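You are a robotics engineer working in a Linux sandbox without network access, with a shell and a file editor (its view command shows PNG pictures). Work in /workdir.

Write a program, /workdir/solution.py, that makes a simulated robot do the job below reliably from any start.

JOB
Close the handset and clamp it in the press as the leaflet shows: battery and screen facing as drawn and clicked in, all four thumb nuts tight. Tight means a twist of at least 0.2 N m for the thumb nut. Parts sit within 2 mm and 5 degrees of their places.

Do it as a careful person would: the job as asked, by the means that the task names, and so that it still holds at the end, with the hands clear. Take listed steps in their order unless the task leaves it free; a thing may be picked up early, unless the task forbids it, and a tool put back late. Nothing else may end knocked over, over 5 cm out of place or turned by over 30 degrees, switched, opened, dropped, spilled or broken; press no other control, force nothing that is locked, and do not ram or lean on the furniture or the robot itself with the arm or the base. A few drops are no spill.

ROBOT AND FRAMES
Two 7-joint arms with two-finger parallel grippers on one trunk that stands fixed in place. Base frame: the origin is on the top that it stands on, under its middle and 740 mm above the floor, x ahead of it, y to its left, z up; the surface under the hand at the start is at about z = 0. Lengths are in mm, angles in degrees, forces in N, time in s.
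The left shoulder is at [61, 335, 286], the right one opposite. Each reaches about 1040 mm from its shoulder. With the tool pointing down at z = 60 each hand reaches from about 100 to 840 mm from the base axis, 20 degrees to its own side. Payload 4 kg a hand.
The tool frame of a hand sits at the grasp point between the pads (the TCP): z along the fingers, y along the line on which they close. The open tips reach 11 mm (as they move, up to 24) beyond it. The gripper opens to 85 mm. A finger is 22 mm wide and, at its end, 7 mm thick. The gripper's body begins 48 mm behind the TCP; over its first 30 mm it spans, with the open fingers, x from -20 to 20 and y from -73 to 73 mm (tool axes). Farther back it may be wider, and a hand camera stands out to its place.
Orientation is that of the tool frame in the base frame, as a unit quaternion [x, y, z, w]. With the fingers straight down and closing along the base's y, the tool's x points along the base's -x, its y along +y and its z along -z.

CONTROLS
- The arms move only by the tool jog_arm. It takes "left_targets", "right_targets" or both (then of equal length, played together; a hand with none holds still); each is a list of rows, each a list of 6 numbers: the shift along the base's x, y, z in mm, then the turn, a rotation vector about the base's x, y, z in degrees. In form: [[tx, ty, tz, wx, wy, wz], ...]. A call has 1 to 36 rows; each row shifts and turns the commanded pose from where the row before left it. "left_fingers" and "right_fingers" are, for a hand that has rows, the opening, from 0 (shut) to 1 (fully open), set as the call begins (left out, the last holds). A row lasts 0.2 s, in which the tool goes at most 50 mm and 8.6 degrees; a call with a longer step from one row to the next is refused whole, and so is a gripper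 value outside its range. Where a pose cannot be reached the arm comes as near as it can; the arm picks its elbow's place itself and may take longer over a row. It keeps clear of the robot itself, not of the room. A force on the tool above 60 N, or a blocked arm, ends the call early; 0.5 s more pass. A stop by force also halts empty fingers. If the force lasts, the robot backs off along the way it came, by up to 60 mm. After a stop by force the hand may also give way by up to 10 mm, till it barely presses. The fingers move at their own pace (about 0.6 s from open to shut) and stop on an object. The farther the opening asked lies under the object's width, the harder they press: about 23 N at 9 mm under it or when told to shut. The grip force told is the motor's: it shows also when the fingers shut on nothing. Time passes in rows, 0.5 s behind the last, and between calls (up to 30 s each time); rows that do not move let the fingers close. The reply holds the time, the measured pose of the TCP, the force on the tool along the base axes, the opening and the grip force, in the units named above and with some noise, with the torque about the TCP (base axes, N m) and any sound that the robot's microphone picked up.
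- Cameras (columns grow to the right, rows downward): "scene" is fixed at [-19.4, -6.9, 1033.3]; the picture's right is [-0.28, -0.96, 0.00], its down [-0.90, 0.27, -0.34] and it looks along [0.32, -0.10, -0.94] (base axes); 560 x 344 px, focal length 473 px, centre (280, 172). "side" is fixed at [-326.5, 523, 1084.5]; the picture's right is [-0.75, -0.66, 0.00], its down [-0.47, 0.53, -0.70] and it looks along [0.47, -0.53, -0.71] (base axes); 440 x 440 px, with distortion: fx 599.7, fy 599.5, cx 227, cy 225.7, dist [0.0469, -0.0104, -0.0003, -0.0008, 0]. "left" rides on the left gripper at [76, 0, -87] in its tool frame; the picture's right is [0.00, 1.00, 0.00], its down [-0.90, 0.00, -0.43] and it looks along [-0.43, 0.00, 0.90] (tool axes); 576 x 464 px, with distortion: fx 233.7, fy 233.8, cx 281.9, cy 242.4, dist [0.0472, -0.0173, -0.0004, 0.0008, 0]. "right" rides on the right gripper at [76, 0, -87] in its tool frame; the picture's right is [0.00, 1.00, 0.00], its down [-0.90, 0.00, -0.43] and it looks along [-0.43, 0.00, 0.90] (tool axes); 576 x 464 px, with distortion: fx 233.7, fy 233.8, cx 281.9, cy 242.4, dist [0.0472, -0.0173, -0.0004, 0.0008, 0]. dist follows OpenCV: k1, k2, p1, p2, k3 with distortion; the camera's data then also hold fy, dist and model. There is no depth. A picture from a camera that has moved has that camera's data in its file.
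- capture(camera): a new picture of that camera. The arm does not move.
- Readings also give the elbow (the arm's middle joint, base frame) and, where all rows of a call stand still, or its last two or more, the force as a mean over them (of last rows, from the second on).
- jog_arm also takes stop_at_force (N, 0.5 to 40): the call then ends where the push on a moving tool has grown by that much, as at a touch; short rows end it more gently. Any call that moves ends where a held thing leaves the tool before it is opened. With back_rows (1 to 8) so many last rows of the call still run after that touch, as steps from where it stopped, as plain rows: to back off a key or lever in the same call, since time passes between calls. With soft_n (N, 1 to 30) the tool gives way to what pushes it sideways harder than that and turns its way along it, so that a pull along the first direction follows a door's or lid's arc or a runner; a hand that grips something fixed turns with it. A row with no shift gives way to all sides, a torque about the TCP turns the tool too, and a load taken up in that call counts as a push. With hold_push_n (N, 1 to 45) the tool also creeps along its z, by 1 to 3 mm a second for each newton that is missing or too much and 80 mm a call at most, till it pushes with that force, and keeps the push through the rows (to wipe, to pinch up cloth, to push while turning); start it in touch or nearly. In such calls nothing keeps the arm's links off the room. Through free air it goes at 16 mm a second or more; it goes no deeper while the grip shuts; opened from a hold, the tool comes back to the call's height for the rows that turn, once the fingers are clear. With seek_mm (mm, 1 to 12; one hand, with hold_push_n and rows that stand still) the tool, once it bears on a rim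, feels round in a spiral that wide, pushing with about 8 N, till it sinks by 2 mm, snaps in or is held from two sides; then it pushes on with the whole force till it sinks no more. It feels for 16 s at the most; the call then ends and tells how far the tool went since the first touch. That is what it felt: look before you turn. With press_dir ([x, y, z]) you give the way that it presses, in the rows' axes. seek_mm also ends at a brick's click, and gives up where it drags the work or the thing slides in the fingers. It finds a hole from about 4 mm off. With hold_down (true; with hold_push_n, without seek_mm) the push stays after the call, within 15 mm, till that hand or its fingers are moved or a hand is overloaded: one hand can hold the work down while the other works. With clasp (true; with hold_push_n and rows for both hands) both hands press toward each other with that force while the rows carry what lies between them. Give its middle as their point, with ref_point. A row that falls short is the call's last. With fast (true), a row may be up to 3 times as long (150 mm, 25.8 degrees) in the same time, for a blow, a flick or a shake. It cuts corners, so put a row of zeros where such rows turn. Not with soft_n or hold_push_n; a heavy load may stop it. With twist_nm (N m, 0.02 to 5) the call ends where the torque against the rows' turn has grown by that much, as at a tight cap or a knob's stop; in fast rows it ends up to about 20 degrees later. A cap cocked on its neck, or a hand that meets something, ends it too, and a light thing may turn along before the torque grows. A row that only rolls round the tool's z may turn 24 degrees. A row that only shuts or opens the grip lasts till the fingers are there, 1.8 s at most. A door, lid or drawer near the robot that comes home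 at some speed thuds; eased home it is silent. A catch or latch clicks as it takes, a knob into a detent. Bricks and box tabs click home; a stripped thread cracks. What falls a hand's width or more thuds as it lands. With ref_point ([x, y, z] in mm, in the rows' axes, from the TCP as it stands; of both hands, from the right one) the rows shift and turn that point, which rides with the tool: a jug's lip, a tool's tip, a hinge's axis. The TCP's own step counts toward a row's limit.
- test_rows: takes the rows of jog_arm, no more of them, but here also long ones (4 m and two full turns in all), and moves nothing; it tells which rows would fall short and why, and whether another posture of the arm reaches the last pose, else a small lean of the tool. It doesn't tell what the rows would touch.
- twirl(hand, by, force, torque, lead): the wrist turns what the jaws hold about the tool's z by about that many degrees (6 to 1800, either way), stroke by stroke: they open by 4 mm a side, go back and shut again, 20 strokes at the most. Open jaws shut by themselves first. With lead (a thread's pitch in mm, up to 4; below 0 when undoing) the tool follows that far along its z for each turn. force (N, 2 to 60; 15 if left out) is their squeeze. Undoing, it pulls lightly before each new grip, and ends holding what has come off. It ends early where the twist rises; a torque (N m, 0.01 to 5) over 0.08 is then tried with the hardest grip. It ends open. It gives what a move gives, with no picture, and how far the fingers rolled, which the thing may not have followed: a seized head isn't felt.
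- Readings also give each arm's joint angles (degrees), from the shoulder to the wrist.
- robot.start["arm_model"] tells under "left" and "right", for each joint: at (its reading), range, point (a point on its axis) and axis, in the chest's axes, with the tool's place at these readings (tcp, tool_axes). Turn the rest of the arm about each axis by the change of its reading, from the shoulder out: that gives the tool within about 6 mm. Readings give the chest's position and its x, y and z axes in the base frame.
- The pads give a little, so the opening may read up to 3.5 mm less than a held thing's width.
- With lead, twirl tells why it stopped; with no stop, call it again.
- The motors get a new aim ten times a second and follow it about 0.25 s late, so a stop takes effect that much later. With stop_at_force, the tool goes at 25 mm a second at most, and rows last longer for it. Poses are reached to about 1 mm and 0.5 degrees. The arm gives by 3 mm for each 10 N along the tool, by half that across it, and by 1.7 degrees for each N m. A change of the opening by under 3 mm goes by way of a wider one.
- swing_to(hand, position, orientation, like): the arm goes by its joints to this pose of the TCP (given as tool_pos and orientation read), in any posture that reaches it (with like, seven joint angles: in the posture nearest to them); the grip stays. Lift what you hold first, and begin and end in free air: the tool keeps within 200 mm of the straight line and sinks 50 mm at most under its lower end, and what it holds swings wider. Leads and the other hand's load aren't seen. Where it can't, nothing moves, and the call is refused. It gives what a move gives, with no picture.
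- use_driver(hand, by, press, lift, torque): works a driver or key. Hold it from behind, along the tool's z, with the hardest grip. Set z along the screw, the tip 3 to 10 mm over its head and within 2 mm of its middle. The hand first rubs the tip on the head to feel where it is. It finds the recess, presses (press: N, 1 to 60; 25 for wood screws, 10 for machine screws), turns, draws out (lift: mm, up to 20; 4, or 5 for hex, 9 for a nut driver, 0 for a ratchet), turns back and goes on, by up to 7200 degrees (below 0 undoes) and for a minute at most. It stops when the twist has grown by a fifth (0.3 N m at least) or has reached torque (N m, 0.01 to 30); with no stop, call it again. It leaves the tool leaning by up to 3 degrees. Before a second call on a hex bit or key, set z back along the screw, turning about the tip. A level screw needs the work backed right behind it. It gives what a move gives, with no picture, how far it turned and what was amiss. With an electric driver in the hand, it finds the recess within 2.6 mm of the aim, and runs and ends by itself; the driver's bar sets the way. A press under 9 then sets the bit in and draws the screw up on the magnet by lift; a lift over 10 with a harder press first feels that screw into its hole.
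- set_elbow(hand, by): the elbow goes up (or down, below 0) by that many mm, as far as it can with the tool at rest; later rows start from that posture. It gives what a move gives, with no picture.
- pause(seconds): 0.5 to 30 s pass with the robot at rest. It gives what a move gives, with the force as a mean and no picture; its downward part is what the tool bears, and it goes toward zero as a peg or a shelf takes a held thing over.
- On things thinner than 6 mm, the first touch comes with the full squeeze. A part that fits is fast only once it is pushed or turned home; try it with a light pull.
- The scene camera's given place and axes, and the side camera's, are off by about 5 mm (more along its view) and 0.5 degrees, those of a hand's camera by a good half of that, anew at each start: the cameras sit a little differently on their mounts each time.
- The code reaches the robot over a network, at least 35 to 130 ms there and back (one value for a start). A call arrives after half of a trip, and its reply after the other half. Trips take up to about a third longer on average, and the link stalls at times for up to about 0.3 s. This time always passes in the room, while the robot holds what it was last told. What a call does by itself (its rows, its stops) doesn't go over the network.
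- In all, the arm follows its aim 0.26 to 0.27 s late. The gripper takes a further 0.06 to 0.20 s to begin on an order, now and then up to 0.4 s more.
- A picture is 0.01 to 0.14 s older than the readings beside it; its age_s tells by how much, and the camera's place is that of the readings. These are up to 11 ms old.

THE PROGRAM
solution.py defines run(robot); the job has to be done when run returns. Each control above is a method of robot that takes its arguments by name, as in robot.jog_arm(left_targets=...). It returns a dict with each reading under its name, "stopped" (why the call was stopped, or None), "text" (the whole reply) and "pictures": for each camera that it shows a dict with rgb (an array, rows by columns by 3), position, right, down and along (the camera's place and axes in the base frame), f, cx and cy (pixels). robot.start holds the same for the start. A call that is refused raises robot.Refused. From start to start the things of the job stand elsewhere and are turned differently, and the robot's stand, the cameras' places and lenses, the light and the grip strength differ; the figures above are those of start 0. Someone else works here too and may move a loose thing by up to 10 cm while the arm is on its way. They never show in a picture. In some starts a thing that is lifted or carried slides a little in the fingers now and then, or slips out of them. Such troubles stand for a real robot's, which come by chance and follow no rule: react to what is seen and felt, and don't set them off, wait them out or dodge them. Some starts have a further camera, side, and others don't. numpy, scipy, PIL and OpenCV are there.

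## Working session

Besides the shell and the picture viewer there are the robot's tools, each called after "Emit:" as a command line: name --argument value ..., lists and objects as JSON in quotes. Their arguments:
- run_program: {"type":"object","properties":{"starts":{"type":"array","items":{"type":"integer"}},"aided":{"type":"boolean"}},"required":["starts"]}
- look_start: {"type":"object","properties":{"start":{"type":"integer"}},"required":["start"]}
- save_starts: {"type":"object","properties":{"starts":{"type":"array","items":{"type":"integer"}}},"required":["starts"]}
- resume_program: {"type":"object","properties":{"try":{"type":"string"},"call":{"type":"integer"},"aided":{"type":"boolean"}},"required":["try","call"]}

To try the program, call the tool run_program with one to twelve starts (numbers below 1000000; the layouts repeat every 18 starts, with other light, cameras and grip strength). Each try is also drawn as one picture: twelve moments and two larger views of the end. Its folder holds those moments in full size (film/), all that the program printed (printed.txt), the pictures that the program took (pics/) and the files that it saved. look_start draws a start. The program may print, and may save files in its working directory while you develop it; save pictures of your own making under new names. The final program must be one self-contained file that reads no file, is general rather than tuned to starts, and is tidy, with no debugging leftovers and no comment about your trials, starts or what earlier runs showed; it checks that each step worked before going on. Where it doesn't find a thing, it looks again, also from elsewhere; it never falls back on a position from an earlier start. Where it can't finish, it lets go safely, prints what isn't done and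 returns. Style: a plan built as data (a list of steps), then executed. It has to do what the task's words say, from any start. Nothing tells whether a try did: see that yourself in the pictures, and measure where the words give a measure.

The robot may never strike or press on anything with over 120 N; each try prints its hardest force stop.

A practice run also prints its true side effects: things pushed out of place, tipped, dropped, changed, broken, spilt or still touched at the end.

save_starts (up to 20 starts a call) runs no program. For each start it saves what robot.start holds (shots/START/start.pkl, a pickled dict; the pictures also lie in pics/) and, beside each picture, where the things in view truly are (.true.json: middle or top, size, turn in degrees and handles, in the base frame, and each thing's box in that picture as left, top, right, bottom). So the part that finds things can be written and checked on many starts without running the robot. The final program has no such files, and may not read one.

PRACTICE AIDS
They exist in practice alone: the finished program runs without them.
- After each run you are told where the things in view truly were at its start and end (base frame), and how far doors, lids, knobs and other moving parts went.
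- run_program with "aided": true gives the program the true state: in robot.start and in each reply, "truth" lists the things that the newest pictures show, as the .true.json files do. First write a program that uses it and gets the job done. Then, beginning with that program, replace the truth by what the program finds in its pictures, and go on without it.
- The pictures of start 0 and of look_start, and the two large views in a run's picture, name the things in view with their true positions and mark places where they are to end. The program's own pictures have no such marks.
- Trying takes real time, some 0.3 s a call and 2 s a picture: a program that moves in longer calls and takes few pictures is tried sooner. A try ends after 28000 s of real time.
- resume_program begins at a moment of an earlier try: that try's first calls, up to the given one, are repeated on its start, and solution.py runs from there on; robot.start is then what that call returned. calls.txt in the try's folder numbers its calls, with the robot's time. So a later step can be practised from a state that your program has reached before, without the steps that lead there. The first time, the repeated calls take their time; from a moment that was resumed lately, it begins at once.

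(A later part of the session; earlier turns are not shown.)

```bash
cd /workdir/dev; cat c_see.py
```

```text
# ---------------------------------------------------------------- pictures

class Mount:
    """How the hand's camera sits off the place that the robot gives for it."""
    error = np.eye(4)


class View:
    """A picture of the hand's camera."""

    def __init__(self, picture, tool, gap, mount, load=()):
        self.image, self.tool, self.mount = np.float32(picture["rgb"]), tool, mount
        self.given = frame(picture["position"])
        self.given[:3, :3] = np.transpose([picture["right"], picture["down"], picture["along"]])
        self.focal = np.array([picture["f"], picture.get("fy", picture["f"])])
        self.centre = np.array([picture["cx"], picture["cy"]])
        self.lens = picture.get("dist", np.zeros(5))
        self.free = np.zeros(self.image.shape[:2], np.uint8)
        self.free[4:-75, 4:-4] = 1          # the gripper's body fills the lowest rows
        for block in finger_blocks(gap) + ([load] if len(load) else []):
            cv2.fillConvexPoly(self.free, cv2.convexHull(self.project(apply(tool, block)).astype(np.int32)), 0)
        self.free = cv2.erode(self.free, np.ones((5, 5), np.uint8))

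    @property
    def camera(self):
        return self.given @ self.mount.error

    def project(self, points, camera=None):
        """The columns and rows at which these points show."""
        seen = apply(inverse(self.camera if camera is None else camera), points)
        flat = np.clip(seen[..., :2] / np.maximum(seen[..., 2:], 1), -1.6, 1.6)
        square = np.minimum((flat ** 2).sum(-1, keepdims=True), 3)
        k1, k2, p1, p2, k3 = self.lens
        radial = 1 + square * (k1 + square * (k2 + square * k3)) + 2 * (flat @ [p2, p1])[..., None]
        return (flat * radial + square * [p2, p1]) * self.focal + self.centre

    def colours(self, pixels):
        grid = np.float32(pixels).reshape(-1, *pixels.shape[-2:])
        return cv2.remap(self.image, grid, None, cv2.INTER_CUBIC).reshape(*pixels.shape[:-1], 3)

    def shows(self, pixels):
        columns, rows = np.moveaxis(np.clip(pixels, 0, np.array(self.free.shape[::-1]) - 1).astype(int), -1, 0)
        return self.free[rows, columns] > 0


@functools.cache
def outline(size, corner):
    """Points round a rectangle with rounded corners, and their outward normals."""
    points, normals = [], []
    for quarter in range(4):
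        turn = spin(90 * quarter)[:3, :3]
        ahead, aside = np.roll(size[:2], quarter) / 2 - corner
        count = int(aside / 2)
        angles = np.radians(np.r_[np.zeros(count), np.arange(7.5, 90, 15) if corner > 2 else []])
        offsets = np.r_[(np.arange(count) + 0.5) / max(count, 1) * 2 - 1, np.ones(len(angles) - count)] * aside
        outward = np.c_[np.cos(angles), np.sin(angles), 0 * angles]
        points.append((np.c_[0 * angles + ahead, offsets, 0 * angles] + corner * outward) @ turn.T)
        normals.append(outward @ turn.T)
    return np.concatenate(points), np.concatenate(normals)


@dataclass
class Looks:
    """What a part looks like."""
    levels: tuple           # the heights that its underside is likely to rest at
    least: float            # the least score at which it counts as seen
    tint: tuple             # the mix of red, green and blue in which it outshines what lies round it
    patches: list           # (colour, points); the first one sets the brightness
    inlays: tuple = ()      # (size, middle, 1 if it outshines the rest, else -1)


DARK, BLACK, WHITE, GREY = (43, 37, 31), (41, 37, 33), (183, 165, 137), (110, 98, 83)
PAD_POINTS = lattice((-55, -20, 20, 55), (-24, 0, 24), [2])
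LOOKS = {
    BASE: Looks((0,), 0.6, (1, 0, -0.6),
                [(GREY, lattice((-74, -30, 0, 30, 74), (-57, 0, 57), [8])),
                 (DARK, np.r_[lattice((-65, 65), (-27, 27), [24]), lattice((-59, 59), (-32.5, 32.5), [24])])]),
    BLUE_PAD: Looks((14, 5, 0), 0.6, (-1, 0, 1), [((46, 86, 124), PAD_POINTS)]),
    RED_PAD: Looks((14, 5, 0), 0.6, (1, -1, 0), [((138, 45, 26), PAD_POINTS)]),
    HANDSET: Looks((14, 5, 0), 0.35, (1, 0.3, -0.7),
                   [((126, 111, 91), lattice((-25, 2, 30), [18.5], [2.6])),
                    (DARK, lattice((-35, -5, 25), (-18, 0), [0])),
                    ((132, 70, 21), lattice([54], (0, 6, 12), [2])),
                    ((104, 78, 50), lattice([43], (-20, -8, 4), [-1]))],
                   [((20, 13), (-25, 18.5, 2.6), 1), ((26, 13), (2.1, 18.5, 2.6), 1), ((24, 13), (30.2, 18.5, 2.6), 1),
                    ((7.5, 21.7), (54, 6.2, 2.1), 1), ((80.6, 34), (-2.6, -7.5, -0.3), -1)]),
    BATTERY: Looks((14, 5, 0), 0.35, (0.3, 0, -1),
                   [((165, 108, 20), lattice([36], (-11, 0, 11), [2])),
                    (DARK, lattice((-36, -14, -2, 26), (-11, 0, 11), [2])),
                    (WHITE, lattice([-26], (-10, 0, 10), [2]))],
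                   [((9.4, 24.3), (-26.1, 0, 2.3), -1)]),
    SCREEN: Looks((14, 5, 0), 0.45, (0.5, 0.5, 0.5),
                  [(WHITE, lattice((-49, 49, 58), (-10, 10), [2])),
                   (DARK, lattice((-38, 0, 38), (-19, 0, 19), [2])),
                   (WHITE, lattice([53.3], (-15, 15), [2])), (GREY, lattice([-53.3], (-15, 15), [2]))],
                  [((88.7, 50.7), (0, 0, 2.5), -1)]),
    SLEEVE: Looks((0, 5), 0.28, (0.7, 0.5, 0), [(WHITE, ring(5.2, 9.5)), (DARK, ring(0.7, 9.5))]),
    NUT: Looks((0, 5), 0.25, (1, -1, 0), [((157, 29, 20), ring(8, 7.5)), (DARK, ring(0.7, 7.5))]),
    KNOB: Looks((23, 18), 0.45, (-0.5, -0.5, -0.5),
                [((125, 116, 95), ring(40, -18)), (DARK, np.r_[ring(5, 8), ring(11, 8)])]),
    PLATE: Looks((5, 0), 0.3, (-2.5, 1.6, 0.6), [(BLACK, ring(9, 30))]),
}


def edges(shape, eye):
    """The edges that a part shows to an eye in its frame: points, their directions, the ways outward."""
    points, normals = outline(shape.size, shape.corner)
    along, top, bottom = np.cross(UP, normals), shape.size[2] / 2, shape.hub - shape.size[2] / 2
    rays = (eye - points) / norm(eye)
    facing = (rays * normals).sum(1)
    apart = facing * abs(rays[:, 2]) * (top - bottom) > 0.012 * norm(eye)
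    found = []
    for side, height in ((1, top), (-1, bottom)):
        if side * (eye[2] - height) > 0:
            chosen = (facing <= 0) | apart
            found.append((points[chosen] + height * UP, along[chosen], normals[chosen]))
            if shape.bore and abs(eye[2]) > 0.4 * norm(eye):
                found.append((normals * shape.bore / 2 + side * top * UP, along, -normals))
        else:
            chosen = (facing > 0) & ((facing < 0.35) | bool(shape.bore))    # more aslant, what it rests on shows
            found.append((points[chosen] + height * UP, along[chosen], normals[chosen] + side * UP))
    if shape.corner == shape.size[0] / 2 and norm(eye[:2]) > 0.3 * norm(eye):
        reach = np.degrees(np.arccos(min(1, shape.corner / norm(eye[:2]))))
        for angle in azimuth(eye) + np.array([reach, -reach]):
            line = apply(spin(angle), lattice([shape.corner], [0], np.arange(bottom + 2, top - 1, 2.5)))
            found.append((line, 0 * line + UP, line * [1, 1, 0]))
    for size, middle, sign in LOOKS[shape].inlays if eye[2] > 0.2 * norm(eye) else ():
        points, normals = outline(size, 1)
        found.append((points + middle, np.cross(UP, normals), sign * normals))
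    return [np.concatenate(each) for each in zip(*found)]


def matches(shape, pose, view, reach):
    """For the part's edge points in view: the nearby edge in the picture, its normal and its contrast."""
    points, *ways = edges(shape, apply(inverse(pose), view.camera[:3, 3]))
    pixels = view.project(apply(pose, points))
    along, outward = (view.project(apply(pose, points + 0.1 * way)) - pixels for way in ways)
    along /= np.maximum(norm(along), 1e-9)[:, None]
    across = along[:, ::-1] * [1, -1]
    across *= np.where((across * outward).sum(1, keepdims=True) < 0, -1, 1)
    steps = np.arange(-reach - 1.5, reach + 1.6, 0.5)
    lines = pixels[:, None] + steps[:, None] * across[:, None]
    profile = view.colours(lines + np.multiply.outer([-1, 0, 1], along)[:, :, None]).mean(0)
    drop = profile[:, :-2] - profile[:, 2:]
    change = np.maximum(drop @ LOOKS[shape].tint, 0.1 * norm(drop))
    before, here, after = change[:, :-2], change[:, 1:-1], change[:, 2:]
    peaks = np.where((here >= before) & (here > after), here, 0)
    places = steps[2:-2] + 0.25 * (before - after) / np.minimum(before - 2 * here + after, -1e-6)
    best = np.arange(len(points)), (np.sqrt(peaks) * np.exp(-0.5 * (steps[2:-2] / reach) ** 2)).argmax(1)
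    targets = pixels + np.clip(places[best], -reach - 1, reach + 1)[:, None] * across
    seen = view.shows(lines).all(1)
    return points[seen], targets[seen], across[seen], np.minimum(peaks[best][seen] / 6, 1)


def fit(shape, pose, views, play, reaches=(5, 3, 2, 1.5), mount_play=(0,) * 6, axes=None):
    """Move a part's pose, within its play along and about its axes, till its edges meet the pictures'.

    With mount_play the camera's mount is corrected as well. With axes the play is in that frame.
    """
    axes = pose if axes is None else axes
    spread, values, mount = np.r_[play, mount_play], np.zeros(12), views[0].mount
    free, first, inner = np.flatnonzero(spread), mount.error, inverse(axes) @ pose

    def state(values):
        return axes @ frame(values[:3], values[3:6]) @ inner, first @ frame(values[6:9], values[9:])

    def misses(values):
        at, error = state(values)
        return np.concatenate([((view.project(apply(at, points), view.given @ error) - targets) * across).sum(1)
                               for view, (points, targets, across, _) in zip(views, found)])

    for reach in reaches:
        found = [matches(shape, state(values)[0], view, reach) for view in views]
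        contrast, miss = np.concatenate([each[3] for each in found]), misses(values)
        rates = np.array([misses(values + 0.01 * np.eye(12)[k]) - miss for k in free]).T * 100
        change = np.zeros(len(free))
        for scale in (reach, reach / 2, reach / 4, reach / 4):
            weights = contrast ** 2 / (1 + ((miss + rates @ change) / scale) ** 2) ** 2
            change = -np.linalg.solve(rates.T * weights @ rates + np.diag(spread[free] ** -2.0),
                                      rates.T * weights @ miss + values[free] / spread[free] ** 2)
        values[free] += change
        mount.error = state(values)[1]
    return state(values)[0]


def support(shape, pose, view, share=0.6):
    """The share of the part's edges that the picture bears out; zero if too few of them are in view."""
    points, targets, _, contrast = matches(shape, pose, view, 1.5)
    if len(points) < share * len(edges(shape, apply(inverse(pose), view.camera[:3, 3]))[0]):
        return 0.0
    return np.mean(contrast * np.exp(-(norm(view.project(apply(pose, points)) - targets) / 1.2) ** 2))


def likeness(shape, pose, view):
    """How well the picture's colours agree with the part's, from 0 to 1, however bright the light."""
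    eye = apply(inverse(pose), view.camera[:3, 3])
    openness = np.clip(eye[2] / norm(eye) / 0.6, -1, 1) if shape.bore else 1
    if shape.bore and slope(pose) > 60:     # its ends lie in the shade: go by its upper side
        pose, openness = frame(pose[:3, 3] + 0.35 * shape.size[0] * UP), 0
    gain, scores = None, []
    for colour, points in LOOKS[shape].patches[:None if abs(openness) == 1 else 1]:
        pixels = view.project(apply(pose, points * [1, 1, openness]))
        if view.shows(pixels).any():
            wanted = np.log(np.add(colour, 40))
            errors = np.log(np.maximum(view.colours(pixels[view.shows(pixels)]), 0) + 40) - wanted
            light, hue = errors.mean(1), errors.std(1) / (0.08 + 0.45 * wanted.std())
            gain = np.clip(np.median(light), -0.35, 0.35) if gain is None else gain
            if colour is DARK:
                light, hue = np.maximum(light, gain), hue / 4
            scores.append(np.exp(-((light - gain) / 0.55) ** 2 - hue ** 2).mean())
    return np.sqrt(np.mean(scores) * min(scores)) if scores else 0.0


def proposals(shape, rest, view, count):
    """The poses, turned and shifted from a way of resting, at which a part's outline fits best."""
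    cell, eye = min(3, shape.size[1] / 13), view.camera[:3, 3]
    cells = fft.next_fast_len(int(2.2 * eye[2] / cell))
    span, top = (np.arange(cells) - cells / 2) * cell, rest[2, 3] + shape.size[2 * bool(slope(rest) < 80)] / 2
    ground = lattice(eye[0] + span, eye[1] + span, [top]).reshape(cells, cells, 3)
    pixels = view.project(ground)
    along_x, along_y = np.gradient(cv2.GaussianBlur(view.colours(pixels) @ np.float32(LOOKS[shape].tint), (0, 0), 0.8))
    spectrum = fft.fft2((along_x + 1j * along_y) * view.shows(pixels) / (np.hypot(along_x, along_y) + 4))
    points, _, outward = edges(shape, apply(inverse(rest), 1e4 * UP))
    yaws = range(0, 360, 6 if shape.corner < shape.size[0] / 2 else 20 if slope(rest) > 1 else 360)
    scores = []
    for yaw in yaws:
        turn, pattern = (spin(yaw) @ rest)[:2, :3], np.zeros_like(spectrum)
        np.add.at(pattern, tuple(np.rint(turn @ points.T / cell).astype(int)), -outward @ turn.T @ [1, 1j])
        scores.append(fft.ifft2(spectrum * fft.fft2(pattern).conj()).real / len(points))
    best = np.max(scores, 0)
    peaks = np.argwhere((best == cv2.dilate(best, np.ones((7, 7)))) & (best > 0.12))
    peaks = sorted(map(tuple, peaks), key=lambda peak: -best[peak])[:count]
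    return [frame(ground[peak] * [1, 1, 0]) @ spin(yaws[np.argmax([score[peak] for score in scores])]) @ rest
            for peak in peaks]


def score(shape, pose, view):
    return support(shape, pose, view) * likeness(shape, pose, view)


def facing(shape, pose, view):
    """The pose, or the pose turned end for end if that looks more like the picture."""
    return max((pose, pose @ spin(180)), key=lambda each: score(shape, each, view))


def tilted(shape, view, chance):
    """Yield poses at which a picture shows a flat part that leans on something.

    A narrowed outline tells how far the part is tilted, but not which way; both are tried.
    """
    for height, tilt in itertools.product((14, 34), (0, 30, 45, 57, 67)):
        for pose in proposals(shape, frame((0, 0, height), (tilt, 0, 0)), view, 2):
            level = pose @ frame(turn=(-tilt, 0, 0))
            _, aside, above = apply(inverse(level), view.camera[:3, 3])
            aslant = np.arctan2(-aside, above)
            for side in (1, -1) if chance(pose[:3, 3]) else ():
                roll = np.degrees(aslant + side * np.arccos(np.cos(np.radians(tilt)) * np.cos(aslant)))
                start = facing(shape, level @ frame(turn=(roll, 0, 0)), view)
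                yield fit(shape, start, [view], (8, 8, 8, 20, 10, 8), (7, 5, 4, 3, 2))


def measure(shape, pose, views, levels):
    """The part that lies near this pose, as the pictures that show it place it.

    It rests level on one of the levels, unless a pose of its own fits clearly better.
    """
    views = [view for view in views if norm(view.camera[:2, 3] - pose[:2, 3]) < 1.3 * view.camera[2, 3]
             and support(shape, pose, view) > 0]
    if not views:
        return Part(shape, pose)
    nearest = max(views, key=lambda view: score(shape, pose, view))
    ray, turn, tried = pose[:3, 3] - nearest.camera[:3, 3], 5 * bool(slope(pose) > 60 or not shape.bore), []
    rest = Part(shape, levelled(pose))
    for level in levels:
        start = frame(ray * (level - rest.bottom) / ray[2]) @ rest.pose
        tried.append((0, fit(shape, start, views, (3, 3, 0, 0, 0, turn), (4, 2.5, 1.5), axes=frame(start[:3, 3]))))
    tried.append((0.1, fit(shape, pose, views, (3, 3, 3, 15, 15, 0 if shape.bore else 5), (4, 3, 3, 2, 2, 1.5))))
    supports = [np.array([support(shape, each, view) for view in views]) for _, each in tried]
    choice = np.argmax([np.mean(each ** 2) ** 0.5 - doubt for each, (doubt, _) in zip(supports, tried)])
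    pose = tried[choice][1]
    scores = supports[choice] * [likeness(shape, pose, view) for view in views]
    best = np.sqrt(np.sort(np.r_[scores, 0.6 * scores.max() * (len(views) < 3)])[-2:].prod())
    return Part(shape, pose, best, [view for view, each in zip(views, scores) if each > 0.4 * best])


def find(shape, views, wanted, chance, levels):
    """Up to so many parts of a shape. chance(point) tells how likely one is to lie there, from 0 to 1."""
    if shape is PLATE:
        knobs = find(KNOB, views, wanted, chance, np.add(levels, 18))
        return [plate_at(knob, levels) for knob in knobs]
    rests = [frame((0, 0, level + shape.size[2] / 2)) for level in levels[::2]]
    if shape is SLEEVE:
        rests.append(frame((0, 0, levels[0] + 7), (0, 90, 0)))
    found, parts = [], []
    for rest, view in itertools.product(rests, views):
        for pose in proposals(shape, rest, view, 16 if shape.bore else 4):
            if chance(pose[:3, 3]):
                pose = facing(shape, fit(shape, pose, [view], (5, 5, 0, 0, 0, 5), (4, 2), axes=frame(pose[:3, 3])), view)
                if score(shape, pose, view) > 0.15 and not any(
                        view in part.views and norm(pose[:2, 3] - part.position[:2]) < 4
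                        and abs(slope(pose) - slope(part.pose)) < 45 for part in found):
                    found.append(measure(shape, pose, views, levels))
    for part in found:
        part.score *= chance(part.position) * (0.55 if part.lying else 1)   # any bright strip looks like a lying sleeve
    for part in sorted(found, key=lambda part: min(slope(part.pose), 40) / 2000 - part.score):
        if part.score > LOOKS[shape].least and part.bottom > -2 and all(
                norm(part.position - other.position) > 0.9 * shape.size[1] for other in parts):
            parts.append(part)
    return parts[:wanted]


def base_in(view):
    """The pose of the press's base, or None if it doesn't show. The camera's mount may still be off."""
    rest = frame((0, 0, BASE.size[2] / 2))
    for pose in proposals(BASE, rest, view, 4):
        pose = fit(BASE, pose, [view], (5, 5, 6, 3, 3, 5), (4, 4, 3, 2, 1.5))
        if score(BASE, pose, view) > LOOKS[BASE].least:
            return frame(pose[:3, 3] * [1, 1, 0]) @ spin(wrap(2 * azimuth(pose[:3, 0])) / 2) @ rest
    return None


def plate_at(knob, levels):
    """The clear plate under its knob."""
    poses = [knob.pose @ inverse(KNOB_ON_PLATE) @ spin(yaw) for yaw in range(0, 180, 2)]
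    best = max(poses, key=lambda pose: sum(support(PLATE, pose, view) for view in knob.views))
    return measure(PLATE, best, knob.views, levels)
```

```bash
cd /workdir/dev; cat d_job.py
```

```text
# ---------------------------------------------------------------- finding and handling

LOOSE = (BLUE_PAD, HANDSET, BATTERY, SCREEN, RED_PAD, PLATE, NUT, SLEEVE)
TOUR = [(-170, -300), (-170, -150), (-170, 0), (-120, 150), (-20, 290), (40, 150), (40, -150), (40, -300)]
ROUNDS = [  # where to look from, about the base: x, y, the hand's height and its twist
    [(*offset, 230, 0) for offset in TOUR],
    [(*offset, 170, 55) for offset in TOUR],
    [(*offset, 170, -55) for offset in TOUR] + [(0, 0, 170, twist) for twist in (-80, 0, 80)]]
MOUNT_PLAY = (4, 4, 6, 0.5, 0.5, 0.5)
GRIP_FORCE = 18         # N


class Worker:
    """The right arm, its camera, and what it knows of the bench."""

    def __init__(self, robot):
        self.robot, self.arm, self.idle, self.mount = robot, Arm(robot, "right"), Arm(robot, "left"), Mount()
        self.fixtures = TRUNK + [column(arm.chain.shoulder, 94, 340) for arm in (self.arm, self.idle)]
        self.base = None
        self.seated = {}        # the parts on the press, by their places in the plan
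        self.loose = []         # the parts that lie about
        self.doubts = []        # where a close look did not bear out what was seen from afar
        self.spots = []         # parts at the poses where they stood level before they were taken
        self.held = None        # the part in the fingers, at the pose where it was taken
        self.grip = None        # the tool's pose in that part's frame
        self.squeeze = 6        # how far under a part's width the fingers are told to close
        self.begin_step()

    def begin_step(self):
        self.setbacks, self.arm.snapped = 0, False
        self.tried = []         # the tool's poses in the grips tried so far
        self.fell_at = None     # where a part slipped out of the fingers

    @property
    def solids(self):
        parts = [self.base, *self.seated.values(), *self.loose] if self.base else []
        return self.fixtures + [solid for part in parts for solid in part.solids()]

    @property
    def deck(self):
        """The height of the base's top face."""
        return self.base.position[2] + BASE.size[2] / 2

    @property
    def stack(self):
        """The height of the top of what lies between the guides."""
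        return max([part.top for part in self.seated.values() if not part.shape.bore], default=self.deck)

    @property
    def in_hand(self):
        """The held part at its present pose."""
        return Part(self.held.shape, self.arm.pose @ inverse(self.grip))

    @property
    def in_doubt(self):
        """Whether a setback may have left the step's part in its place all the same."""
        return self.setbacks > 0 and not self.held

    @property
    def load(self):
        return apply(inverse(self.grip), hull_points(self.held.shape)) if self.held else ()

    def ranked(self, options, gap, retreat=raised):
        return ranked(options, self.arm.chain, hand_balls(gap), self.solids, retreat)

    def best(self, options, gap, retreat=raised):
        return next(self.ranked(options, gap, retreat), None)

    def go(self, pose, gap=None):
        self.arm.travel(pose, self.solids, gap, self.load)

    def look(self, at_load=False):
        self.arm.call("pause", seconds=0.5)
        picture = self.robot.capture(camera="right")["pictures"]["right"]
        return View(picture, self.arm.pose, self.arm.gap, self.mount, () if at_load else self.load)

    def look_at(self, point, height, twist=0, beyond=0):
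        """A list with a picture from above the point; it is empty if the hand cannot get there."""
        options = []
        for heading, offset in itertools.product(range(0, 360, 15), (-45, 0, 50, 100, 150)):
            tool = pointing((*point[:2], height), heading) @ frame((offset, 0, 0))
            options.append((abs(offset - beyond) / 10 + abs(self.arm.chain.twist(tool) - twist) / 8, tool))
        option = self.best(options, 85)
        with contextlib.suppress(Setback):
            if option:
                self.go(option[1], None if self.held else 85)
                return [self.look()]
        return []

    def make_room(self):
        """Take the left hand out of the way, and the right one into its working posture."""
        aside = self.idle.chain.shoulder + (240, 225, 45)
        heading = azimuth(self.idle.chain.wrist(pointing(aside, 0))) + self.idle.chain.twist(self.idle.pose)
        self.idle.move(pointing(aside, heading))
        self.arm.swing(pointing(self.arm.chain.shoulder + (260, -120, -35), -25))

    def find_press(self):
        """Find the base, and correct the camera's mount by looking at it from all round."""
        for twist, y in itertools.product((0, 50, -50), (-450, -150, 130)):
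            views = self.look_at((300, y), 250, twist)
            if views and (pose := base_in(views[0])) is not None:
                break
        else:
            raise Setback("the press is not to be seen")
        centre, error = pose[:3, 3], self.mount.error
        views = self.look_at(centre, 190, 0, -45) or views
        self.note_press(fit(BASE, pose, views, (10, 10, 0, 0, 0, 5), (8, 5, 3)))
        for twist in (100, 0, -100):
            views += self.look_at(centre, 105, twist, -45)
        pose = fit(BASE, self.base.pose, views, (5, 5, 0, 0, 0, 2), (12, 8, 5, 3), MOUNT_PLAY)
        views += self.look_at(centre + (-60, 190, 0), 230) + self.look_at(centre + (0, -190, 0), 230)
        self.note_press(fit(BASE, pose, views, (5, 5, 0, 0, 0, 2), (5, 3, 2, 1.5, 1.5), MOUNT_PLAY), views)
        if sum(support(BASE, self.base.pose, view) > 0.4 for view in views) < 3:
            self.mount.error = error
            raise Setback("the pictures of the press do not agree")

    def note_press(self, pose, views=()):
        """Take this as the base's pose; what sits on it goes along."""
        for part in self.seated.values():
            part.pose = pose @ inverse(self.base.pose) @ part.pose
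        self.base = Part(BASE, pose, views=list(views))

    def check_press(self):
        """Make sure that the base still stands where it was found; else find it anew."""
        def stands(view):
            pose = fit(BASE, known, [view], (3, 3, 0, 0, 0, 2), (3, 2, 1.5))
            return support(BASE, pose, view, 0.4) > 0.4 and norm(step_to(known, pose)[:3]) < 2.5

        known = self.base.pose
        if not stands(self.look()) and not any(map(stands, self.look_at(known[:3, 3], 190, 0, -45))):
            self.find_press()

    def chance(self, shape, point, anywhere=False):
        """How likely it is that a loose part of this shape lies at this point, from 0 to 1."""
        ahead, aside = point[:2] - self.base.position[:2]
        taken = [solid for solid in (self.fixtures if anywhere else self.solids) if slope(solid.pose) < 20]
        twins = [part.position for part in self.seated.values() if part.shape is shape and shape.bore]
        if (point[0] < -60 or ahead > 175 or not -330 < aside < (200 if shape.bore else 400)
                or any(solid.distance(np.r_[point[:2], solid.pose[2, 3]]) < 3 for solid in taken)
                or any(norm(point[:2] - other[:2]) < 14 for other in twins)):
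            return 0
        return 0.7 ** sum(norm(point[:2] - other[:2]) < 14 for other in self.doubts)

    def survey(self, views=(), needed=None):
        """Find the loose parts. While one is unsure, look again, lower and from other sides.

        The needed shape is looked for on top of other things as well, in the end or after a fall.
        """
        views, have = list(views), [part.shape for part in [*self.seated.values(), self.held] if part]
        for twist in (70, 0, -70) if self.fell_at is not None else ():
            views += self.look_at(self.fell_at, 130, twist, -45)
        self.loose, unsure = [], [shape for shape in LOOSE if have.count(shape) < shape.count]
        for stations in ROUNDS:
            for x, y, height, twist in stations + [(0, 0, 230, 0)] * (not views) if unsure else []:
                views += self.look_at(self.base.position[:2] + (x, y), height, twist)
            for shape in list(unsure):
                anywhere = shape is needed and (stations is ROUNDS[-1] or self.fell_at is not None)
                levels = (0, 5, 14, self.deck, 19, self.deck + GUIDE_TOP, self.stack) if anywhere else LOOKS[shape].levels
                wanted = shape.count - have.count(shape)
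                self.loose = [part for part in self.loose if part.shape is not shape]
                found = find(shape, views, wanted, functools.partial(self.chance, shape, anywhere=anywhere), levels)
                self.loose += found
                if sum(not part.lying or part.score > 0.4 and len(part.views) > 5 for part in found) == wanted:
                    unsure.remove(shape)

    def confirm(self, part):
        """Measure a loose part from close by."""
        shape, view = part.shape, self.look()
        levels = [level for level in LOOKS[shape].levels if abs(level - part.bottom) > 1] + [part.bottom]
        pose = measure(shape, part.pose, part.views + [view], levels).pose
        play = (3, 3, 0, 0, 0, 0 if shape.bore and not part.lying else 3)
        pose = fit(shape, pose, [view], play, (3, 2, 1.5), axes=frame(pose[:3, 3]))
        if score(shape, pose, view) < 0.25:
            self.doubts.append(part.position)
            raise Setback(f"the {shape.name} is not where it was seen")
        part.pose = pose

    def reach(self, part, tool):
        """Bring the open fingers down round a part, as far as what it lies on lets them go."""
        self.arm.move(eased(tool, 25))
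        short = self.arm.touch(tool, 6)
        if self.arm.reply["stopped"] or self.arm.bears:
            tool = eased(tool, max(short, 0))
            if part.shape.bite_of(inverse(part.pose) @ tool) < 0.8:
                raise Setback("the fingers met something on their way down")
        self.arm.settle(tool)

    def grasp(self, part, tool):
        self.reach(part, tool)
        miss = apply(inverse(tool), self.arm.pose[:3, 3]) * [1, 0, 1]       # the fingers centre it along y
        self.arm.fingers(part.shape.width - self.squeeze)
        self.held, self.grip = part, inverse(part.pose) @ tool @ frame(miss)
        self.check_grip()
        self.squeeze = np.clip(self.squeeze * GRIP_FORCE / max(self.arm.read("grasp_force"), 1), 5.5, 9)

    def repeats(self, tool):
        """How often a grip much like this one has been tried."""
        return sum(norm(tool[:3, 3] - old[:3, 3]) < 10 and abs(tool[:3, 1] @ old[:3, 1]) > 0.93 for old in self.tried)

    def pick(self, shape, suits):
        """Take up a loose part, if possible by a grip that suits what comes next."""
        if not any(part.shape is shape for part in self.loose):
            self.survey(needed=shape)
        parts = [part for part in self.loose if part.shape is shape]
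        options = [(cost + 60 * self.repeats(tool), tool, part) for each in parts for cost, tool, part in grips(each)]
        spare, options = itertools.tee(self.ranked(options, shape.opening, backed))
        options = (option for option in options
                   if self.repeats(option[1]) < 2 and suits(inverse(option[2].pose) @ option[1]))
        for _, tool, part in itertools.islice(itertools.chain(options, spare), 12):
            if self.arm.way(backed(tool, HOVER), self.solids, shape.opening):
                break
        else:
            self.doubts += [part.position for part in parts]
            raise Setback(f"no {shape.name} is to be seen within reach")
        self.tried.append(tool)
        grip = inverse(part.pose) @ tool
        if len(part.views) < 2 or slope(part.pose) > 1:
            for twist in (60, -60):
                part.views += self.look_at(part.position, 110, twist, -45)
        self.go(backed(tool, HOVER), shape.opening)
        self.confirm(part)
        self.grasp(part, part.pose @ grip)
        self.loose.remove(part)
        if slope(part.pose) < 1 and part.bottom < (15 if shape.flat else 7):
            self.spots.append(part)
        self.arm.move(raised(self.arm.pose, HOVER))

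    def check_grip(self):
        if abs(self.arm.gap - self.held.shape.width + 0.5) > 3:
            raise Setback(f"the fingers do not hold the {self.held.shape.name}")

    def gauge(self):
        """Measure how the part lies in the fingers; it may have slid."""
        self.check_grip()
        shape, view = self.held.shape, self.look(at_load=True)
        pinch = backed(view.tool, 5 - tip_depth(shape.width))
        play = (2, 0.2, 0.5, 0.2, 1, 0.2) if shape.bore else (3, 0.3, 1.5, 0.5, 3, 0.5)
        pose = fit(shape, view.tool @ inverse(self.grip), [view], play, axes=pinch)
        if support(shape, pose, view, 0.3) > 0.3:
            self.grip = inverse(pose) @ view.tool

    def placements(self, shape, grip, seats):
        """Yield the ways to put a part held by this grip on the seats, best first: (cost, tool, seat)."""
        options = []
        for (cost, seat), end, angle in itertools.product(seats, shape.ends, range(0, 360, shape.period)):
            pose = seat @ spin(angle) @ end
            tool = pose @ grip
            if tool[2, 2] < -0.5:
                options.append((cost + 150 * abs(tool[2, 1]), tool, pose))
        return self.ranked(options, shape.width + 8)

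    def bring(self, shape, seats, entry, most=55):
        """Fetch a part and hold it over one of the seats, each (cost, pose), its underside at the entry's height.

        The tool may lean at most so far. Returns the tool's pose for the part on that seat.
        """
        def suits(grip):
            return shape.askew(grip) <= most and next(self.placements(shape, grip, seats), None)

        for _ in range(4):
            if not self.held:
                self.pick(shape, suits)
            if option := suits(self.grip):
                self.go(raised(option[1], HOVER - 5))
                self.gauge()
                if shape.askew(self.grip) <= most:
                    tool = option[2] @ self.grip
                    over = raised(tool, max(entry - Part(shape, option[2]).bottom,
                                            self.stack + 3 - tips_level(tool, shape.width)))
                    self.arm.move(over)
                    self.arm.settle(over)
                    return tool
            self.set_aside(suits)
        raise Setback(f"no grip brings the {shape.name} to its place")

    def lower(self, height, force=7, stride=3):
        """Go straight down until something bears. Returns how far above this height the tool is then."""
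        self.arm.touch(raised(self.arm.pose, height - 4 - self.arm.pose[2, 3]), force, stride)
        return self.arm.pose[2, 3] - height

    def seek(self):
        """Press lightly and feel round for the way in."""
        self.arm.jog(np.zeros((3, 6)), hold_push_n=5, seek_mm=4, press_dir=[0, 0, -1])

    def let_go(self):
        """Open the fingers and lift the hand."""
        self.check_grip()
        self.arm.fingers(self.held.shape.width + 8)
        self.held = None
        self.arm.move(raised(self.arm.pose, HOVER))

    def free_seats(self, shape):
        """Poses in which to put a part down, best first. A round one may also lie, or stand on its head."""
        if not shape.bore:
            return [spot.pose for spot in self.spots if spot.shape is shape]
        spots = [spot for spot in self.spots if not spot.shape.flat and self.chance(shape, spot.position)]
        rests = [np.eye(4), *[spin(yaw) @ frame(turn=(0, 90, 0)) for yaw in range(0, 360, 30)], FLIP]
        return [frame((*spot.position[:2], spot.bottom - Part(shape, rest).bottom)) @ rest
                for rest, spot in itertools.product(rests, spots)]

    def set_aside(self, suits=lambda grip: True):
        """Put the held part down where it can be taken by a grip that suits; failing that, where it lay."""
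        def ways(seat):
            part = Part(shape, seat)
            for option in self.placements(shape, self.grip, [(0, seat)]):
                if not shape.bore or tips_level(option[1], shape.width) > part.bottom - 4.5:
                    regrips = itertools.islice(self.ranked(grips(part), shape.opening, backed), 3)
                    return [option] * any(suits(inverse(seat) @ tool) for _, tool, _ in regrips)
            return []

        shape = self.held.shape
        options = (option for seat in self.free_seats(shape) for option in ways(seat))
        option = next(itertools.chain(options, self.placements(shape, self.grip, [(0, self.held.pose)])), None)
        if option is None:
            raise Setback(f"there is no free spot for the {shape.name}")
        self.go(raised(option[1], HOVER))
        self.arm.move(raised(option[1], 14))
        if not -3 < self.lower(option[1][2, 3], 4) < 7:
            raise Setback(f"the {shape.name} did not come to rest where it should")
        self.let_go()
        self.loose.append(Part(shape, option[2]))

    def inspect(self, shape, seat, slack=2):
        """The part on this seat, as pictures place it, or None if it isn't seen there, give or take the slack."""
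        views, level = [], Part(shape, seat).bottom
        for twist in (None, 60, -60):
            views += self.look_at(seat[:3, 3], level + 75, twist) if twist else [self.look()]
            parts = [measure(shape, seat, views, [level])]
            if slack > 5:
                parts += find(shape, views, 1, lambda point: norm(point[:2] - seat[:2, 3]) < 30, [level + 3])
            part = max(parts, key=lambda part: part.score)
            error = step_to(seat, part.pose)
            if (part.score > 0.7 * LOOKS[shape].least and norm(error[:2]) < slack
                    and abs(error[2]) < 2 + slack / 2 and norm(error[3:]) < 3 + slack):
                return Part(shape, moved(seat, error * [1, 1, 0, 0, 0, 1]))
        return None

    def recover(self):
        """Get the hand clear and forget where the loose parts were. At every other setback, start afresh."""
        self.setbacks += 1
        self.arm.call("pause", seconds=1)
        if self.held and self.arm.gap < self.held.shape.width - 3.5:
            self.held, self.fell_at = None, self.arm.pose[:3, 3]
        if not self.held:
            self.arm.fingers(self.arm.gap + 10)
        if self.arm.pose[2, 3] < 130 and self.arm.touch(raised(self.arm.pose, HOVER), 10) > 20 and self.held:
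            self.let_go()
        if self.held and self.setbacks % 2 == 0:
            self.set_aside()
        self.loose = [] if not self.held else self.loose
        if self.base and not self.held:
            self.check_press()

    def withdraw(self):
        """Put down what is held, and take the hand away from the work."""
        with contextlib.suppress(Setback):
            if self.held:
                self.set_aside()
        with contextlib.suppress(Setback):
            self.go(pointing(self.arm.chain.shoulder + (240, -220, -20), -40))


# ---------------------------------------------------------------- the steps

def prepare(worker, step):
    worker.make_room()
    worker.find_press()
    worker.survey(worker.base.views)


def seat_of(worker, step):
    parts = [worker.base, *worker.seated.values()]
    return next(part.pose for part in parts if part.shape is step.on) @ frame(step.place)


def lay(worker, step, slack=2):
    """Lower a flat part between the guides, or the plate over the studs, till it or the fingertips bear."""
    shape, seat = step.shape, seat_of(worker, step)
    part = worker.in_doubt and worker.inspect(shape, seat, slack)
    if not part:
        entry = worker.deck + 3 + (STUD_TOP if shape is PLATE else GUIDE_TOP)
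        tool = raised(worker.bring(shape, [(0, raised(seat, 12))], entry), -12)
        proud = max(0, worker.stack - tips_level(tool, shape.width))
        short = worker.lower(tool[2, 3])
        for _ in range(2):
            if short > proud + 1.5:
                worker.seek()
                short = worker.lower(tool[2, 3])
        if not -2.5 < short < proud + 2.5:
            raise Setback(f"the {shape.name} did not go down into its place")
        worker.let_go()
        part = worker.inspect(shape, seat, slack)
    if not part:
        raise Setback(f"the {shape.name} is not seen in its place")
    worker.seated[step.place] = part


def click_in(worker, step):
    """Lay a part on the handset, slide and rub it till it clicks, and press on both its ends."""
    arm, seat, (length, _, thickness) = worker.arm, seat_of(worker, step), step.shape.size
    worker.seated.pop(step.place, None)
    lay(worker, step, slack=14)
    part, heading = worker.seated[step.place], azimuth(arm.pose[:3, 0])
    for along in (0, 0.3 * length, -0.3 * length):
        tool = pointing(apply(part.pose, (along, 0, thickness / 2 + tip_depth(0))), heading)
        arm.move(raised(tool, 12), gap=0)
        worker.lower(tool[2, 3] - 3, force=10, stride=1.5)
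        for radius in (1.5, 2.5, 3.5):
            if not arm.snapped and arm.pose[2, 3] > tool[2, 3] + 0.4:
                circle = np.diff(np.r_[[(0, 0, 0)], ring(radius, 0), [(radius, 0, 0), (0, 0, 0)]], axis=0)
                arm.jog(np.r_[[step_to(part.pose, seat) / 4] * 4, np.c_[circle, 0 * circle]], hold_push_n=6)
                part.pose = seat
        proud = arm.pose[2, 3] - tool[2, 3]
        arm.move(raised(arm.pose, 12))
    arm.move(raised(tool, HOVER))
    if proud > (1.2 if arm.snapped else 0.4):
        raise Setback(f"the {step.shape.name} did not click in")


def over_stud(worker, part):
    """Take the open fingers to above a part on its stud. Returns the tool's pose for gripping it."""
    opening = part.shape.width + 10
    option = worker.best(grips(part, 5), opening, backed)
    if option is None:
        raise Setback(f"the {part.shape.name} is out of reach")
    worker.go(backed(option[1], HOVER), opening)
    return option[1]


def feels_sleeve(worker, seat):
    """Whether the fingers, closing round a stud, find a sleeve on it."""
    sleeve = Part(SLEEVE, raised(seat, 8))
    tool = over_stud(worker, sleeve)
    worker.reach(sleeve, tool)
    worker.arm.fingers(SLEEVE.width - 5)
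    found = worker.arm.gap > SLEEVE.width - 2.5
    worker.arm.fingers(SLEEVE.width + 8)
    worker.arm.move(backed(tool, HOVER))
    return found


def slip_on(worker, step):
    """Slide a sleeve down a stud. Where the fingers have no room, it slides the last bit by itself."""
    seat, tip = seat_of(worker, step), worker.deck + STUD_TOP
    if not (worker.in_doubt and feels_sleeve(worker, seat)):
        height = worker.bring(SLEEVE, [(0, seat), (20, raised(seat, 16))], tip + 3)[2, 3]
        if worker.lower(height, force=4) > 3:
            worker.seek()
        if worker.in_hand.bottom > tip - 9:
            raise Setback("the sleeve did not go onto its stud")
        worker.let_go()
    worker.seated[step.place] = Part(SLEEVE, seat)
    worker.check_press()


def start_nut(worker, step):
    """Set a nut on a stud's tip and turn it until it withstands a light pull."""
    arm, seat, tip = worker.arm, seat_of(worker, step), worker.deck + STUD_TOP
    seat[2, 3] = tip - 1 + NUT.size[2] / 2
    if nut := worker.in_doubt and worker.inspect(NUT, seat, 3):
        worker.grasp(nut, over_stud(worker, nut))
    else:
        worker.lower(worker.bring(NUT, [(0, seat)], tip + 3, most=6)[2, 3] - 2, force=4)
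    worker.seek()
    arm.jog(np.tile(np.r_[0, 0, 0, 15 * arm.pose[:3, 2]], (6, 1)), hold_push_n=3)
    if arm.touch(raised(arm.pose, 5), 4, stride=0.7) < 2.5:
        raise Setback("the nut did not take the thread")
    worker.let_go()
    worker.seated[step.place] = Part(NUT, seat)


def screw_down(worker, step):
    """Turn a nut until it bears on the plate with the step's torque."""
    if step.place not in worker.seated:
        start_nut(worker, step)
    arm, nut, seat = worker.arm, worker.seated[step.place], seat_of(worker, step)
    worker.reach(nut, over_stud(worker, nut))
    tight = False
    for _ in range(5):
        if not tight:
            arm.call("twirl", hand="right", by=1080, lead=PITCH, torque=step.torque)
            tight = "rose to the torque" in arm.reply["text"]
            nut.pose[2, 3] = max(seat[2, 3], nut.pose[2, 3] - PITCH * abs(arm.reply["fingers rolled"]) / 360)
    arm.move(backed(arm.pose, HOVER))
    if not tight or nut.position[2] - seat[2, 3] > 1.5:
        raise Setback("the nut did not come tight on the plate")


# ---------------------------------------------------------------- the plan

@dataclass(frozen=True)
class Step:
    title: str
    action: Callable
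    shape: Shape = BASE
    on: Shape = BASE
    place: tuple = ()       # the part's middle in the frame of what it goes on
    torque: float = 0       # N m


PLAN = [
    Step("find the press and the parts", prepare),
    Step("lay the blue pad on the base", lay, BLUE_PAD, BASE, (0, 0, 10)),
    Step("lay the open handset on the pad", lay, HANDSET, BASE, (0, 0, 15.5)),
    Step("click the battery in", click_in, BATTERY, HANDSET, (-3.8, -7.8, -0.1)),
    Step("click the screen in", click_in, SCREEN, HANDSET, (0, 0, 4.1)),
    Step("lay the red pad on the screen", lay, RED_PAD, BASE, (0, 0, 24)),
    *[Step(f"put sleeve {number} on its stud", slip_on, SLEEVE, BASE, (*stud, 17.5))
      for number, stud in enumerate(STUDS, 1)],
    Step("lay the clear plate on", lay, PLATE, BASE, (0, 0, 31)),
    *[Step(f"{verb} nut {number}", screw_down, NUT, BASE, (*stud, 42.5), torque)
      for verb, torque in (("screw on", 0.08), ("tighten", 0.3)) for number, stud in enumerate(STUDS, 1)],
]
ATTEMPTS = 8


def carry_out(worker, step):
    worker.begin_step()
    while worker.setbacks < ATTEMPTS:
        try:
            step.action(worker, step)
            return True
        except Setback as setback:
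            print(f"{step.title}: {setback}")
            with contextlib.suppress(Setback):
                worker.recover()
    return False


def run(robot):
    worker = Worker(robot)
    to_do = list(PLAN)
    while to_do and carry_out(worker, to_do[0]):
        to_do.pop(0)
    worker.withdraw()
    print("Not done: " + "; ".join(step.title for step in to_do) if to_do else "The handset is closed and clamped.")
```

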